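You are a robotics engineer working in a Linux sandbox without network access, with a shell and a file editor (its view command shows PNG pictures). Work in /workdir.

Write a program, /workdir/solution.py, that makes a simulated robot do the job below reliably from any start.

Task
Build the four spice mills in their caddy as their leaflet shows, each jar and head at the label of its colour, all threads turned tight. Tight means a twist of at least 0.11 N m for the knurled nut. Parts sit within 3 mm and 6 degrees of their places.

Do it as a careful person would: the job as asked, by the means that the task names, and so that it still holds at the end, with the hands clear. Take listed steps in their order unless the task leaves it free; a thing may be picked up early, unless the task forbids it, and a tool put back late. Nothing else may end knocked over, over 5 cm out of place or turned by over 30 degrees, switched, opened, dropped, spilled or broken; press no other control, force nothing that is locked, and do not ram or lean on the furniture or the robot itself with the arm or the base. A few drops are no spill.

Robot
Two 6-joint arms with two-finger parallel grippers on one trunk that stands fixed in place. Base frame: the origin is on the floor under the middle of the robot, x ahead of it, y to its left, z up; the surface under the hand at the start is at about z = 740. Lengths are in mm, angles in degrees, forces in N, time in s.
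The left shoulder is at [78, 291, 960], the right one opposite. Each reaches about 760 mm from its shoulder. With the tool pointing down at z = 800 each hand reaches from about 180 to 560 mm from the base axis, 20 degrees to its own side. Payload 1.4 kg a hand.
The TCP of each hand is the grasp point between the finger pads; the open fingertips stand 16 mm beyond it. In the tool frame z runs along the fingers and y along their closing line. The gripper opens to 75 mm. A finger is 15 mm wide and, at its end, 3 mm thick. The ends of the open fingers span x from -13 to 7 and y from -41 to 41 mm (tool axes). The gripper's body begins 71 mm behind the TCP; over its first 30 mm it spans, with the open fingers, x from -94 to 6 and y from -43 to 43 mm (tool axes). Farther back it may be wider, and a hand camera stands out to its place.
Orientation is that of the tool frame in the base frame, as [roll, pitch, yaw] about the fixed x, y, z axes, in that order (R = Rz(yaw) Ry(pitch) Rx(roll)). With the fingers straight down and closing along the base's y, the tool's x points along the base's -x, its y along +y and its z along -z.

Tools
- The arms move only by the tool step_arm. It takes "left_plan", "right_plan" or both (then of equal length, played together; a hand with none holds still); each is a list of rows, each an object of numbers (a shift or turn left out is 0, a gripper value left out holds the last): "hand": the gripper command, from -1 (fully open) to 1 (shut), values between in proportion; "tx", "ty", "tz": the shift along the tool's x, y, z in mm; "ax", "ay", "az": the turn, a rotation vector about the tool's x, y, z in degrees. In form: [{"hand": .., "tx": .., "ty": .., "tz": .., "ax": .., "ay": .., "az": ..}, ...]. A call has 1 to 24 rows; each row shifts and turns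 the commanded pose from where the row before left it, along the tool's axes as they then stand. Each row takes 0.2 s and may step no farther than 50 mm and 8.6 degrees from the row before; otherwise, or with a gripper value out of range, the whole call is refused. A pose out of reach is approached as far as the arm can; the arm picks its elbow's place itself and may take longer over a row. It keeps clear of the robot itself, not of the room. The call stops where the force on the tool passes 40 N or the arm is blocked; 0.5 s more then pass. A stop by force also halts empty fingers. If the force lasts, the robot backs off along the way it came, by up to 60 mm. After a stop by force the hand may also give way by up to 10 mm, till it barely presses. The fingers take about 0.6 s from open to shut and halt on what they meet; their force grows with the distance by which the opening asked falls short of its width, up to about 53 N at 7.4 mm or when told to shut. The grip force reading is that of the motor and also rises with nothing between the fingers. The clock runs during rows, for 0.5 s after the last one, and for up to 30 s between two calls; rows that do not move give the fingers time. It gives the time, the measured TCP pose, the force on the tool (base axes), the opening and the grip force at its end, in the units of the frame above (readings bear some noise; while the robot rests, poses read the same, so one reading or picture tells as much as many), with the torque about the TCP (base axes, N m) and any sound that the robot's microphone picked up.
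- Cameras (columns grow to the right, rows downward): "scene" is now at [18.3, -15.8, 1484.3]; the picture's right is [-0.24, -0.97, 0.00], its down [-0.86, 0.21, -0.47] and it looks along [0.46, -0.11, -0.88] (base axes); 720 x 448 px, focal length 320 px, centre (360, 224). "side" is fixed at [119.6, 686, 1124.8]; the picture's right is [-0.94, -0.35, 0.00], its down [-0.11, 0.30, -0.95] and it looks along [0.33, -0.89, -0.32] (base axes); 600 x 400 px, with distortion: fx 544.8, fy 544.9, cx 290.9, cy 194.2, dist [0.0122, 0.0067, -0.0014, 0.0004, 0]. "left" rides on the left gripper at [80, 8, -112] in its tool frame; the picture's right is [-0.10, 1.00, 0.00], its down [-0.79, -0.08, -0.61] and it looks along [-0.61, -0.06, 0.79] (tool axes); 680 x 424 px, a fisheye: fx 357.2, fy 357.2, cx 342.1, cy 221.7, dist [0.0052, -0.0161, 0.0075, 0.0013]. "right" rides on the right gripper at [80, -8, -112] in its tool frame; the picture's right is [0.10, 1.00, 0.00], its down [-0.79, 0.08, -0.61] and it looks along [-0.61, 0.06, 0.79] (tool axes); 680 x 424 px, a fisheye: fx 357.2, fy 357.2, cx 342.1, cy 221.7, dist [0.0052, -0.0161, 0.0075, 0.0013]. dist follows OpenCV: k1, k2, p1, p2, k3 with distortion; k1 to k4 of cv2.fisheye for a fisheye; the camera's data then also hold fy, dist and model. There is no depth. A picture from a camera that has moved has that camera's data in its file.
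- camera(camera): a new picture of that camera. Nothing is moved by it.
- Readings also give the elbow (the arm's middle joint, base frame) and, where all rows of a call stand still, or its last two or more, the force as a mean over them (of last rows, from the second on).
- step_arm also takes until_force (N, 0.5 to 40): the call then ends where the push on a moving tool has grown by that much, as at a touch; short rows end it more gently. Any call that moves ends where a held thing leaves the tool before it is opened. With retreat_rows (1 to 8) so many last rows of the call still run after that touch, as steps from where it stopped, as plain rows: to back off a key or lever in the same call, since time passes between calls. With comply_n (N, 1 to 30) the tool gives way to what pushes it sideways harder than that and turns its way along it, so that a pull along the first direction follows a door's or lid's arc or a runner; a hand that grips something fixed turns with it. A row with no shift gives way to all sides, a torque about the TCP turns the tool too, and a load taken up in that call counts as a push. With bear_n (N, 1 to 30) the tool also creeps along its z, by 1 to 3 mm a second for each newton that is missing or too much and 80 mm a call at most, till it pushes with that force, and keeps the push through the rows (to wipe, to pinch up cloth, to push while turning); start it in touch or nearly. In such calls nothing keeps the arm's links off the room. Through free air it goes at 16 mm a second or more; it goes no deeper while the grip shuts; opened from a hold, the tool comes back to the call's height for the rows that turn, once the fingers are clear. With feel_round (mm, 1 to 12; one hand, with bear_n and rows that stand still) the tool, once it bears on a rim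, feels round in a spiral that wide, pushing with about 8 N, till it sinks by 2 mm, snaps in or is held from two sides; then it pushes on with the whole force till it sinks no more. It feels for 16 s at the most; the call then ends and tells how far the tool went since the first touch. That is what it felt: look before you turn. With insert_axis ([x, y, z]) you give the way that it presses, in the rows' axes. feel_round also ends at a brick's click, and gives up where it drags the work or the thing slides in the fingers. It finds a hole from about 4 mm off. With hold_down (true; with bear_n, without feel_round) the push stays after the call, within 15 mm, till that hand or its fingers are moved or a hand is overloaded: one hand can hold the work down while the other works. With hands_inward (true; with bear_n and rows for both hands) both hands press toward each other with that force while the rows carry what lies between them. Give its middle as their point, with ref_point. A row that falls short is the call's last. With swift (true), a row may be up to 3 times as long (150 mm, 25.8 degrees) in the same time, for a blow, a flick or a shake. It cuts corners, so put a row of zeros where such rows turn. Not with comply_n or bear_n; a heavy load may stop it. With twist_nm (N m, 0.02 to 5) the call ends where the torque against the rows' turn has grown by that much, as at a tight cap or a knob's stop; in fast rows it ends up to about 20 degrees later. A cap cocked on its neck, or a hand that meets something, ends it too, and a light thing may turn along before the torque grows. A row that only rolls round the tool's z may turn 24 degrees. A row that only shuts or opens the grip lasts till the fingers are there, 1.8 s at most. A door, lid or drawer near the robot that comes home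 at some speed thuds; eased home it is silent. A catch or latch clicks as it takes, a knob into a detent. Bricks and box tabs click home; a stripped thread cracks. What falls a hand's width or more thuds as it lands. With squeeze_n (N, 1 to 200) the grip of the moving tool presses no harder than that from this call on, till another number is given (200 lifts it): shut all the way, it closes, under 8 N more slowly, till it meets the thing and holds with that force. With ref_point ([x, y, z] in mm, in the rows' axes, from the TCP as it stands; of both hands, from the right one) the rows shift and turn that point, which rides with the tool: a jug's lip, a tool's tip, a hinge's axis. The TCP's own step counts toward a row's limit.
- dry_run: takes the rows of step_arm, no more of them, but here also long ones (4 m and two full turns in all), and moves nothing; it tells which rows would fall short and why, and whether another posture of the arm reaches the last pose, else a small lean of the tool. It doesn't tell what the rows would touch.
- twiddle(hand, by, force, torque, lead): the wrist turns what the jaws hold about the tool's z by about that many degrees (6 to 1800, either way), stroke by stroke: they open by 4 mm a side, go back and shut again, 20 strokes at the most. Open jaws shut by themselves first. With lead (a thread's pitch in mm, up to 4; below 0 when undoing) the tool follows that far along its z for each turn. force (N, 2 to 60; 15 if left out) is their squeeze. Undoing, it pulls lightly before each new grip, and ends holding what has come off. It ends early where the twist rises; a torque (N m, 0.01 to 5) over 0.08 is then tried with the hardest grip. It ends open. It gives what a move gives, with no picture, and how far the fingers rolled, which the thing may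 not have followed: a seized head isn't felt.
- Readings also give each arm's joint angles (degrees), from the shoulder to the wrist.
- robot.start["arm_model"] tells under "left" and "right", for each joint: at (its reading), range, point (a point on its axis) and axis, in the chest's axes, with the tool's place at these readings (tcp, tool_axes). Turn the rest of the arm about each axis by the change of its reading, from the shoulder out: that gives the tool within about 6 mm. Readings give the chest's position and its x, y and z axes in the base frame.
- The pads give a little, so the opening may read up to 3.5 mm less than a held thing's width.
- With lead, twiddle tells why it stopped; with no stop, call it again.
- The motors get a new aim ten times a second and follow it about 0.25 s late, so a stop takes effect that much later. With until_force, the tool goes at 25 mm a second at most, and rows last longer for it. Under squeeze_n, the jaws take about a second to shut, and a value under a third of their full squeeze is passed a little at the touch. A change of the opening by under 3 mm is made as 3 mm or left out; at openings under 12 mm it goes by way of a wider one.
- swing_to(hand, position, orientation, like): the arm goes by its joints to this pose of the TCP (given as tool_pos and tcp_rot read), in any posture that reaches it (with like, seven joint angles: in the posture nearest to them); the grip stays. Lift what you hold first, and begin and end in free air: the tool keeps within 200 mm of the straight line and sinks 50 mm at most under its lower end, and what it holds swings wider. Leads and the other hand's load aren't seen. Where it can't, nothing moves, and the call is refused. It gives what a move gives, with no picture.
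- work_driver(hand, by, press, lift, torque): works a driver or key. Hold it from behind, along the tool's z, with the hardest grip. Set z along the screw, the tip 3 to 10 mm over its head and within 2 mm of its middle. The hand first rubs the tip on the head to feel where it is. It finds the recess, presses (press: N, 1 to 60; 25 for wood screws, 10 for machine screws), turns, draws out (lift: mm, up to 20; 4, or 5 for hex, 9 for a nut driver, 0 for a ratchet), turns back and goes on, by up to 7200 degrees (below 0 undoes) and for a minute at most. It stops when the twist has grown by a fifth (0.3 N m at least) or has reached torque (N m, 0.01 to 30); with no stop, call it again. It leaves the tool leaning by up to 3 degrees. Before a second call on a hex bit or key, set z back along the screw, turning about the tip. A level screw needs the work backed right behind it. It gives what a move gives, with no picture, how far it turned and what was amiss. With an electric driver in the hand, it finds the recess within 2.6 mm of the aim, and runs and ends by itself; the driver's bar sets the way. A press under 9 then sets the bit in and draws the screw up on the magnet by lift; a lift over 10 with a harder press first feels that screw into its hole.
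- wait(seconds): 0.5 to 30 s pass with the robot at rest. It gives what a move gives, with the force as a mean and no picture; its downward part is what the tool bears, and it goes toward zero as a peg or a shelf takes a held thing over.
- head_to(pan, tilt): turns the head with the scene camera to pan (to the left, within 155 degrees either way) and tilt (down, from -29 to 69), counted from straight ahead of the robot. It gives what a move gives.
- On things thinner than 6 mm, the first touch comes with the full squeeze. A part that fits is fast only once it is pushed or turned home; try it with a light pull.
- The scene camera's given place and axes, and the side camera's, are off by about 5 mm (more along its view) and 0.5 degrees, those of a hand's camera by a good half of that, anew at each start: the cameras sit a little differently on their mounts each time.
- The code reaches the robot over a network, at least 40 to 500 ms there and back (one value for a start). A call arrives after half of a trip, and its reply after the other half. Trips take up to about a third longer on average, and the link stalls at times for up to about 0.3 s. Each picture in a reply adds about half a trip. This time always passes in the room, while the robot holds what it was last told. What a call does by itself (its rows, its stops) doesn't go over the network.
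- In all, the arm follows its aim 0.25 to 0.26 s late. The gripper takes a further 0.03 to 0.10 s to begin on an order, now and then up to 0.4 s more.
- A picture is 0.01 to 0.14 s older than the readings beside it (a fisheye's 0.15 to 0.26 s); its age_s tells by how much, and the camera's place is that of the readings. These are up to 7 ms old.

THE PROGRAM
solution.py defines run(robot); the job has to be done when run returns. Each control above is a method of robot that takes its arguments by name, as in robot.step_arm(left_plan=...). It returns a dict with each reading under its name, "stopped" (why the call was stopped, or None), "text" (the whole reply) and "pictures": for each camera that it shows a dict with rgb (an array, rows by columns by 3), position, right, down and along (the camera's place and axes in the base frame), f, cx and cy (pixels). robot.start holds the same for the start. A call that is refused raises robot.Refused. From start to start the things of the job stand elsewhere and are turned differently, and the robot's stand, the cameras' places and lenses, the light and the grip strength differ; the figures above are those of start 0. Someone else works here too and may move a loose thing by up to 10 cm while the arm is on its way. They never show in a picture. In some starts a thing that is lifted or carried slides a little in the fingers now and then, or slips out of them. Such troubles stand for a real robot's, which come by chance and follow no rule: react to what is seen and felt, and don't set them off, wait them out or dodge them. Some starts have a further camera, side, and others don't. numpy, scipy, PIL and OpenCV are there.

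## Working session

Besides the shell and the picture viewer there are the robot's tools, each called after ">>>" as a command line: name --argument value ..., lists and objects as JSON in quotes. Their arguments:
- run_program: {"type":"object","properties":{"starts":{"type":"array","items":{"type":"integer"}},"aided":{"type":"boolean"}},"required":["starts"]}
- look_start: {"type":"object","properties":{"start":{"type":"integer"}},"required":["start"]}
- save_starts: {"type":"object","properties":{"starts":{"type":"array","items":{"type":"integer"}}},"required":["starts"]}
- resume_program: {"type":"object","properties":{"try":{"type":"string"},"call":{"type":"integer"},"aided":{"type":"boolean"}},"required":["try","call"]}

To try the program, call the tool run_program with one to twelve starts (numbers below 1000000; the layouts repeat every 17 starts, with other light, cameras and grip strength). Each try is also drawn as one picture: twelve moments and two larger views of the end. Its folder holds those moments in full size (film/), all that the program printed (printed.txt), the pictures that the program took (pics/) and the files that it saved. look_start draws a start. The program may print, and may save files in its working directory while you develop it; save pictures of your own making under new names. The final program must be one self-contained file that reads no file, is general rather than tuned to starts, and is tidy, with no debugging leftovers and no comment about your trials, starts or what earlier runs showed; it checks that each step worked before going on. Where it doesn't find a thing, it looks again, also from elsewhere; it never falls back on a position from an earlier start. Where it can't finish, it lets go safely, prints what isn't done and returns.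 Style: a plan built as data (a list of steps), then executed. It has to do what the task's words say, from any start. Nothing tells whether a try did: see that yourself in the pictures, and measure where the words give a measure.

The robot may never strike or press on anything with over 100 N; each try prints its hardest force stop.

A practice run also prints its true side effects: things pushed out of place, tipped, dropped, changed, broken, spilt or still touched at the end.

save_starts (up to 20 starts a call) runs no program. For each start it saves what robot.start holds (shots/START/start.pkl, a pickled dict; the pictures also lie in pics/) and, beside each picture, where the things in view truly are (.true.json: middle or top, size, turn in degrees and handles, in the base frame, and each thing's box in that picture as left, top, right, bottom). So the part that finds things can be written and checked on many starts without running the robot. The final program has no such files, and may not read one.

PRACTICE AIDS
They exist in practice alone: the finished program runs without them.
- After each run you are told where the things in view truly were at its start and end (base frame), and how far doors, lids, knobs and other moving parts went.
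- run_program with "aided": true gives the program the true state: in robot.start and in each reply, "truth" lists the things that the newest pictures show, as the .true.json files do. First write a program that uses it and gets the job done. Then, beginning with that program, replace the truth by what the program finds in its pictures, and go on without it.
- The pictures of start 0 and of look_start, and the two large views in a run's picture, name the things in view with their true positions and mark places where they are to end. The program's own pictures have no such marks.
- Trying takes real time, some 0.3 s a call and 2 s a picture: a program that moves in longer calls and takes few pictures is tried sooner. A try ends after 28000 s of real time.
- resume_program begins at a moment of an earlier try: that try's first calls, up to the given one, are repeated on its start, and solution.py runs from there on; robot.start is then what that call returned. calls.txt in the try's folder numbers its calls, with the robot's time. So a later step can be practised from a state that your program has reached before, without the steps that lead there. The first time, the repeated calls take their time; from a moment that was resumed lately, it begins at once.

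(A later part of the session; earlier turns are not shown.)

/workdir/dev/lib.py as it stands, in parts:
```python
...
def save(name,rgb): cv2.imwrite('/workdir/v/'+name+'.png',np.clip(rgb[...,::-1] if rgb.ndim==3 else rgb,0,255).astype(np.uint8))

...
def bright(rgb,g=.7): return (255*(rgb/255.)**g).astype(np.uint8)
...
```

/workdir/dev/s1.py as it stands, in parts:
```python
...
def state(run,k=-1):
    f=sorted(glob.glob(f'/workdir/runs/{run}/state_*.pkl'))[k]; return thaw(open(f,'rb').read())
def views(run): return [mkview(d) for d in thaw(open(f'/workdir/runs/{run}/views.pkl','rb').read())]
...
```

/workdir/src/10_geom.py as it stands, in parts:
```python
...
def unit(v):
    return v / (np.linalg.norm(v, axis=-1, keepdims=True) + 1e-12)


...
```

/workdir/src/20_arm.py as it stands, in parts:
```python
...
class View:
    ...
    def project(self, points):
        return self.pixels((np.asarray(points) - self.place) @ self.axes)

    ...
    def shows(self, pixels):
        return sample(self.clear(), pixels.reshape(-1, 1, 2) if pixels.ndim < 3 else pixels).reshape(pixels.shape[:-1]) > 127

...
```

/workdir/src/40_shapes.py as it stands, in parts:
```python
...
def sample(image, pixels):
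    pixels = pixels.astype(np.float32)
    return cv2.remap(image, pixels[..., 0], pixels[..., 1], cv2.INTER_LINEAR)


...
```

```bash
cd /workdir && cat runs/016_start0/log.txt | cut -c1-170 | head -70; cat runs/014_start0/log.txt | cut -c1-170
```

```text
[421] stroke 0 10 height -0.12 [0.63 0.75 0.05] caddy [0.92 1.24 0.05] -0.3 [-0.39 -0.61  0.21] F[2.9 0.3 0.6] M[0.   0.04 0.01] w21.2 lag[ 0.04 -2.32  1.05 -1.15  0.73 -
[422]     45.4 [ 0.14 -1.27 -0.03] F[-4.5 -0.8 -0.1] M[0.04 0.01 0.04] w21.2 lag[-0.6   0.82  0.23 -2.12  0.53  0.87] 
[423]     30.5 [-0.48 -1.18  0.02] F[ 4.2 -0.4 -0.5] M[0.06 0.08 0.06] w21.2 lag[-0.63 -2.18  1.26 -1.08  0.54  0.91] 
[424]     15.3 [ 0.72 -1.15 -0.32] F[-1.9 -0.6 -0.4] M[0.01 0.03 0.04] w21.2 lag[-0.65  1.19 -0.32 -1.29  0.46  0.69] 
[425]     0.4 [-1.24 -1.53 -0.06] F[-1.6  0.3 -3.3] M[0.03 0.06 0.05] w21.2 lag[-0.56 -2.19 -0.85 -1.2   0.58  0.86] 
[426]     -14.8 [ 0.2  -0.81 -0.51] F[-2.8  0.4 -0.5] M[ 0.03 -0.07  0.04] w21.2 lag[-0.56  0.78  0.22  0.57  0.74  0.64] 
[427]     -29.5 [-1.79 -0.88 -0.17] F[-0.3  0.  -2.9] M[ 0.04 -0.02  0.08] w21.2 lag[-0.61 -2.3  -0.69  1.12  0.66  0.9 ] 
[428]     -44.7 [-0.27 -1.36 -0.71] F[-3.4 -1.1  0.6] M[ 0.08 -0.08  0.07] w21.2 lag[-0.62  0.99 -0.08  0.86  0.45  0.72] 
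[429]     -59.8 [-0.92 -1.63 -0.29] F[ 0.3  0.  -3.4] M[0.03 0.   0.05] w21.2 lag[-0.56 -2.45 -0.45  1.1   0.48  0.71] 
[436] stroke 1 10 height 1.05 [-0.36 -0.44 -0.01] caddy [-0.19  1.57  0.07] 0.3 [0.58 1.02 1.35] F[ 2.5 -0.2  0.4] M[-0.01 -0.02  0.02] w21.0 lag[-0.01 -2.45  1.23 -1.12 
[437]     45.7 [ 0.4 -0.4  1.4] F[3.2 0.3 0.6] M[-0.05  0.01  0.05] w21.0 lag[-0.71 -2.39  1.54 -1.39  0.57  0.96] 
[438]     30.8 [ 0.18 -0.24  0.29] F[-0.4 -0.6  1.8] M[0.06 0.07 0.12] w21.0 lag[-0.77  1.45  1.2  -1.    0.53  0.97] 
[439]     16.0 [ 0.63 -0.03  0.46] F[-3.1 -0.2 -0.9] M[0.02 0.03 0.18] w21.0 lag[-0.91  1.06 -0.15 -1.54  0.34  1.11] 
[440]     0.4 [ 0.14 -0.23  1.2 ] F[ 1.9  0.5 -4.5] M[0.   0.04 0.09] w21.4 lag[-0.67 -2.48 -0.44 -1.35  0.68  0.65] 
[441]     -14.1 [-0.13  0.05  0.48] F[-3.4 -0.4  0.1] M[ 0.07 -0.04  0.12] w21.0 lag[-0.8   1.18 -0.32  0.99  0.58  1.09] 
[442]     -29.0 [-0.58 -0.01  1.13] F[ 0.2 -1.  -2.5] M[ 0.06 -0.03  0.09] w21.4 lag[-0.64 -2.26 -0.78  1.38  0.94  1.3 ] 
[443]     -44.2 [-0.42  0.51  0.57] F[-3.1  0.   0.5] M[ 0.05 -0.08  0.1 ] w21.2 lag[-0.7   1.14 -0.22  0.89  0.85  0.95] 
[444]     -59.0 [-0.36  0.7   0.98] F[ 0.   0.1 -3.3] M[ 0.04 -0.02  0.1 ] w21.2 lag[-0.83 -2.39 -0.57  1.29  0.62  1.09] 
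[451] stroke 2 10 height -0.13 [0.3  0.57 0.01] caddy [0.43 1.52 0.08] 0.1 [-0.4  -0.37  1.82] F[2.8 0.5 0.2] M[0.01 0.01 0.  ] w21.0 lag[-0.02 -2.23  1.04 -0.97  0.73 -0
[452]     45.8 [ 0.09 -0.43  1.06] F[-2.6  0.2  0.2] M[0.03 0.08 0.13] w21.2 lag[-0.71  1.2  -0.31 -1.5   0.6   0.92] 
[453]     31.2 [ 1.26 -0.33  1.91] F[ 4.9  0.8 -0.4] M[0.03 0.06 0.1 ] w21.2 lag[-0.67 -2.37  1.4  -1.08  0.78  1.33] 
[454]     16.2 [ 0.25 -0.76  0.95] F[-1.2 -0.2  2.7] M[0.07 0.03 0.1 ] w21.0 lag[-0.67  1.39  1.29 -1.09  0.72  1.36] 
[455]     0.9 [ 0.5  -1.2   0.69] F[-4.1  0.6  0.4] M[0.   0.01 0.08] w21.4 lag[-0.71  1.29 -0.53 -1.06  0.45  1.11] 
[456]     -14.0 [-0.32 -1.14  0.58] F[-3.8 -0.1  0.2] M[-0.01 -0.05  0.14] w21.0 lag[-0.66  1.11 -0.32  1.17  0.61  1.25] 
[457]     -29.1 [-1.74 -0.53  1.34] F[-0.6 -0.6 -3.6] M[ 0.03 -0.02  0.1 ] w21.2 lag[-0.67 -2.29 -0.73  1.26  0.69  1.05] 
[458]     -44.2 [-0.98 -0.16  1.02] F[-4.3  0.6 -0.8] M[ 0.02 -0.05  0.09] w21.2 lag[-0.68  0.85  0.2   0.48  0.73  0.92] 
[459]     -59.0 [-0.33 -0.98  1.42] F[ 1.8  0.2 -2.8] M[ 0.05 -0.05  0.17] w21.2 lag[-0.74 -2.65 -0.14  1.05  0.37  1.14] 
[465] stroke 3 10 height 1.27 [-0.93 -0.12 -0.03] caddy [-0.92  1.81  0.04] 0.3 [1.17 0.22 1.32] F[3.3 0.2 0.7] M[-0.03  0.06  0.  ] w21.0 lag[-0.64 -2.23  1.36 -1.2  -0.
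[466]     45.6 [1.17 0.07 0.36] F[-1.3  0.8  3.3] M[0.05 0.07 0.11] w21.2 lag[-0.73  1.65  1.14 -0.99  0.66  1.03] 
[467]     30.6 [2.78 0.69 0.67] F[-3.6 -0.3  0.3] M[0.04 0.06 0.11] w21.4 lag[-0.84  0.87  0.27 -1.86  0.6   0.93] 
[468]     15.6 [ 2.24 -0.02  0.93] F[2.8 0.8 0.1] M[0.01 0.   0.09] w21.0 lag[-0.78 -2.2   1.37 -0.92  0.56  1.02] 
[469]     0.6 [ 4.19 -0.41  0.37] F[-3.2  0.9  0.3] M[0.03 0.01 0.12] w21.4 lag[-0.78  1.11 -0.13 -1.06  0.41  0.95] 
[470]     -14.5 [ 2.04 -0.96  0.83] F[ 0.6 -0.7 -2.4] M[ 0.   -0.03  0.09] w21.0 lag[-0.77 -2.43 -0.37  1.23  0.31  0.9 ] 
[471]     -29.4 [ 0.03 -0.49  0.98] F[ 0.5  0.8 -3.4] M[ 0.04 -0.05  0.15] w21.2 lag[-0.78 -2.17 -0.76  1.21  0.42  1.  ] 
[472]     -44.6 [ 1.54 -0.38  0.4 ] F[-1.8  0.   0.5] M[ 0.04 -0.05  0.09] w21.2 lag[-0.67  1.11 -0.09  0.9   0.64  0.87] 
[473]     -59.2 [ 0.94 -0.71  0.75] F[-0.2  0.  -3.2] M[ 0.08 -0.07  0.14] w21.2 lag[-0.67 -2.49 -0.27  1.02  0.57  1.29] 
[479] stroke 4 15 height 0.98 [-0.69  0.09 -0.01] caddy [0.04 1.46 0.03] -0.0 [0.85 0.63 1.76] F[ 2.4  0.3 -0.8] M[-0.01  0.04  0.01] w21.0 lag[-0.71 -2.39  1.49 -1.29 -1
[480]     45.6 [1.38 0.12 0.43] F[-0.8  0.2  2.4] M[0.03 0.04 0.12] w21.2 lag[-0.92  1.4   1.38 -1.17  0.36  0.9 ] 
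[481]     30.6 [ 0.86 -0.49  0.01] F[-0.5  0.2  2.2] M[0.03 0.08 0.11] w21.4 lag[-0.74  1.41  1.29 -1.14  0.6   1.04] 
[482]     15.6 [ 1.43 -0.58  0.1 ] F[-3.3  0.5 -0.5] M[-0.01  0.08  0.13] w21.0 lag[-0.7   1.04 -0.15 -1.59  0.67  1.07] 
[483]     0.8 [ 1.16 -0.87  0.87] F[-0.1 -0.2 -3.4] M[0.01 0.   0.08] w21.4 lag[-0.77 -2.2  -0.91 -0.9   0.47  1.19] 
[490] stroke 5 22 height 1.07 [-0.47  0.37  0.01] caddy [0.8  2.23 0.07] -0.1 [1.16 0.44 1.74] F[ 2.   0.1 -0.2] M[-0.03  0.02  0.01] w20.8 lag[-0.8  -2.18  1.42 -1.26 -1
[491]     46.2 [2.78 0.69 1.36] F[-3.1  0.3 -0.7] M[0.08 0.03 0.24] w21.0 lag[-0.81  0.98  0.2  -1.89  0.96  1.62] 
[492]     30.9 [ 2.55 -0.    1.92] F[3.7 0.3 0.9] M[0.06 0.08 0.18] w21.0 lag[-0.82 -2.63  2.12 -1.68  0.73  1.35] 
[493]     15.6 [ 1.46 -0.93  1.64] F[ 3.8 -0.2  0.2] M[0.03 0.04 0.17] w20.8 lag[-0.91 -2.42  1.73 -1.46  0.28  1.08] 
[494]     1.2 [ 1.19 -0.96  0.72] F[-3.5 -0.5  0.9] M[-0.01  0.03  0.2 ] w21.0 lag[-0.82  1.17 -0.21 -1.6   0.57  1.66] 
[500] stroke 6 32 height -0.16 [0.45 0.59 0.  ] caddy [-0.33  1.56  0.05] 0.5 [-0.4   0.12  1.14] F[2.7 0.4 0.4] M[0.03 0.02 0.  ] w20.8 lag[-0.02 -2.41  1.59 -1.48  0.62
[501]     47.0 [ 0.8  -0.48  0.37] F[-4.1  1.3  0.4] M[0.03 0.03 0.35] w20.8 lag[-0.89  0.9   0.08 -2.18  0.74  2.28] 
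[502]     31.7 [ 0.81 -0.51  1.17] F[4.2 0.4 0.6] M[0.   0.04 0.23] w21.0 lag[-0.93 -2.32  1.39 -1.23  0.67  2.  ] 
[503]     16.4 [ 1.81 -0.88  0.52] F[-3.3  0.5 -0.2] M[0.02 0.07 0.21] w20.8 lag[-0.74  0.95  0.06 -1.75  0.95  1.81] 
[504]     2.1 [ 1.13 -1.37  1.  ] F[ 0.5 -0.9 -3.8] M[0.04 0.06 0.32] w20.8 lag[-0.87 -2.55 -0.45 -1.32  0.68  2.46] 
[511] stroke 7 50 height -0.34 [-0.04  0.46 -0.03] caddy [-0.15  1.06  0.04] -0.1 [-0.39  0.52  0.48] F[ 2.5 -1.4 -0.4] M[0.   0.01 0.06] w20.8 lag[-0.03 -2.59  1.43 -1.2
[512]     47.4 [ 1.19 -0.21 -0.33] F[-3.4  0.8  0. ] M[0.07 0.06 0.42] w20.4 lag[-0.91  0.86 -0.07 -2.2   0.85  2.74] 
[513]     33.3 [2.13 0.29 0.31] F[ 3.7 -0.2  0.6] M[0.03 0.08 0.56] w20.6 lag[-1.16 -2.55  1.39 -1.38  0.69  3.45] 
[514]     17.1 [ 2.73 -0.3  -0.35] F[-4.1 -0.3  0. ] M[0.01 0.09 0.37] w20.8 lag[-0.83  0.82 -0.02 -1.71  1.07  2.5 ] 
[515]     1.9 [ 1.54 -1.07  0.04] F[-0.9  0.  -6. ] M[0.03 0.07 0.3 ] w20.6 lag[-0.93 -2.46 -0.83 -1.05  0.6   2.3 ] 
[238] spot nut [-0.1   0.03  0.  ] 0.0 1.18
[240] spot nut [0.29 0.08 0.  ] 0.0 1.52
[249] settle (8, array([-0.1 , -0.18,  0.29,  0.  ,  0.02, -0.  ]))
[250] spot nut [ 0.42 -0.46  0.03] 0.0 1.4
[251] shut 21.0 14.3 [ 0.24  0.11 -0.49]
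[251] in hand [ 0.33 -0.71 17.96]
[252] load nut [-0.21  0.22  0.1 ] [-0.02 -1.17  0.  ] 1.74
[255] load nut [0.07 0.01 0.2 ] [-0.03  0.08  0.  ] 1.39
[257] load nut [-0.05  0.1   0.02] [-0.   -0.02  0.  ] 1.19
[257] head [ 0.17  0.24 -0.03] 1.0694960916043017
[258] at [ 0.01  0.48 20.56]
[259] load nut [-0.13  0.03 -0.01] [-0.   -0.17  0.  ] 1.32
[259] head [-0.14 -1.39 -0.11] 1.119271881318525
[260] at [ 0.27  0.64 10.88]
[261] load nut [-0.08  0.    0.  ] [-0.01 -0.21  0.  ] 1.5
[261] head [ 0.52 -0.08 -0.01] 1.1388126794094282
[261] at [-0.35 -0.6  10.78]
[269] settle (8, array([-0.09, -0.41, -0.14, -0.02, -0.01, -0.01]))
[270] down 7 [0.37 0.07 8.49] F[ 4.  -0.4  0.5] M[ 0.03  0.05 -0.01] w21.0 lag[ 0.27 -2.18  0.64 -1.01  0.71  0.77] 
[271] down 5 [-0.08  0.25  6.03] F[ 0.1 -0.6  2.6] M[0.03 0.1  0.03] w21.0 lag[ 0.21  1.6   0.41 -0.82 -1.24  0.51] 
[272] down 3 [0.09 0.01 5.77] F[-0.3  0.8  3.8] M[ 0.05  0.1  -0.01] w21.0 lag[-0.52  1.62  0.78 -1.23 -1.21 -0.82] 
[273] down 1 [ 0.3  -0.57  5.68] F[ 0.7 -0.6  4.7] M[0.03 0.13 0.01] w21.0 lag[-0.43  1.68  1.12 -1.63 -1.18 -0.71] 
[275] turn 40.5 [ 0.12 -1.01  5.59] F[-0.2 -0.9  3.5] M[0.04 0.07 0.05] w21.0 lag[-0.51  1.77  1.01 -1.64  0.49  1.23] 
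[276] turn 20.4 [ 0.17 -0.82  5.18] F[-0.2  0.8  4.2] M[0.02 0.06 0.05] w21.0 lag[-0.5   1.81  0.89 -1.42  0.56  1.13] 
[277] turn 0.3 [-0.07 -0.83  5.05] F[-2.4  0.1  1.2] M[0.03 0.06 0.06] w21.0 lag[-0.57  1.85 -1.02 -1.37  0.4   0.99] 
[278] turn -19.4 [ 0.16 -0.54  4.92] F[-1.9 -0.3  3.2] M[-0.01 -0.02  0.05] w21.0 lag[-0.47  1.89 -1.14  1.37  0.73  1.25] 
[279] turn -39.6 [ 0.29 -0.45  4.81] F[-3.8  0.1  2.6] M[ 0.05 -0.05  0.05] w21.0 lag[-0.53  1.93 -1.24  1.48  0.58  1.07] 
[280] turn -59.6 [ 0.39 -0.47  4.77] F[-3.5  0.5  2.3] M[ 0.   -0.02  0.02] w21.0 lag[-0.54  1.84 -1.07  1.39  0.52  1.07] 
[280] time: 495.9
left_tool_pos: [225.3, 477.3, 1023.6]
left_tcp_rot: [176.5, -0.4, -168.3]
left_ft_force: [0.1, -0.2, -0.3]
left_moment: [0.01, -0.01, 0.02]
left_grip_width: 75.0
left_grasp_force: 0.2
left_joint angles: [-39.8, 1.0, 0.0, 93.7, 83.9, 93.2, -28.2]
left_elbow: [79.0, 316.0, 1224.0]
right_tool_pos: [472.7, -291.7, 890.8]
right_tcp_rot: [179.5, 13.0, 122.5]
right_ft_force: [-3.5, 0.5, 2.3]
right_moment: [0.0, -0.02, 0.02]
right_grip_width: 21.0
right_grasp_force: 14.6
right_joint angles: [0.4, 31.4, 0.0, 83.7, 57.6, 100.7, 57.2]
right_elbow: [216.9, -298.9, 1185.1]
right joints allow a turn about the tool's z of: [60.0, -180.0]
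chest position: [0.1, 0.2, 960.0]
chest axes: [[1.0, 0.0, 0.0], [0.0, 1.0, 0.0], [0.0, 0.0, 1.0]]
head pan, tilt: [-13.9, 61.9]
```

```bash
cd /workdir/dev && cat > lf.py <<'E'
from s1 import *
j=state('011_start0'); V=views('011_start0'); L=[t for t in j.room.things if t.kind=='leaflet'][0]
g=np.dstack(np.meshgrid(np.arange(300,0,-.5),np.arange(215,-215,-.5),indexing='ij'))
P=L.place+g[...,:1]*L.axes[:,2]+g[...,1:]*L.axes[:,1]
I=np.zeros(P.shape,float);W=np.zeros(P.shape[:2])
for v in V:
    px=v.project(P); w=v.shows(px)*(300/np.linalg.norm(P-v.place,axis=-1))**10*(np.abs(unit(P-v.place)@L.axes[:,0]))**4
    I+=sample(v.rgb,px)*w[...,None]; W+=w
save('a',bright(I/(W[...,None]+1e-12)))
E
python lf.py
```

```text
(no output)
```

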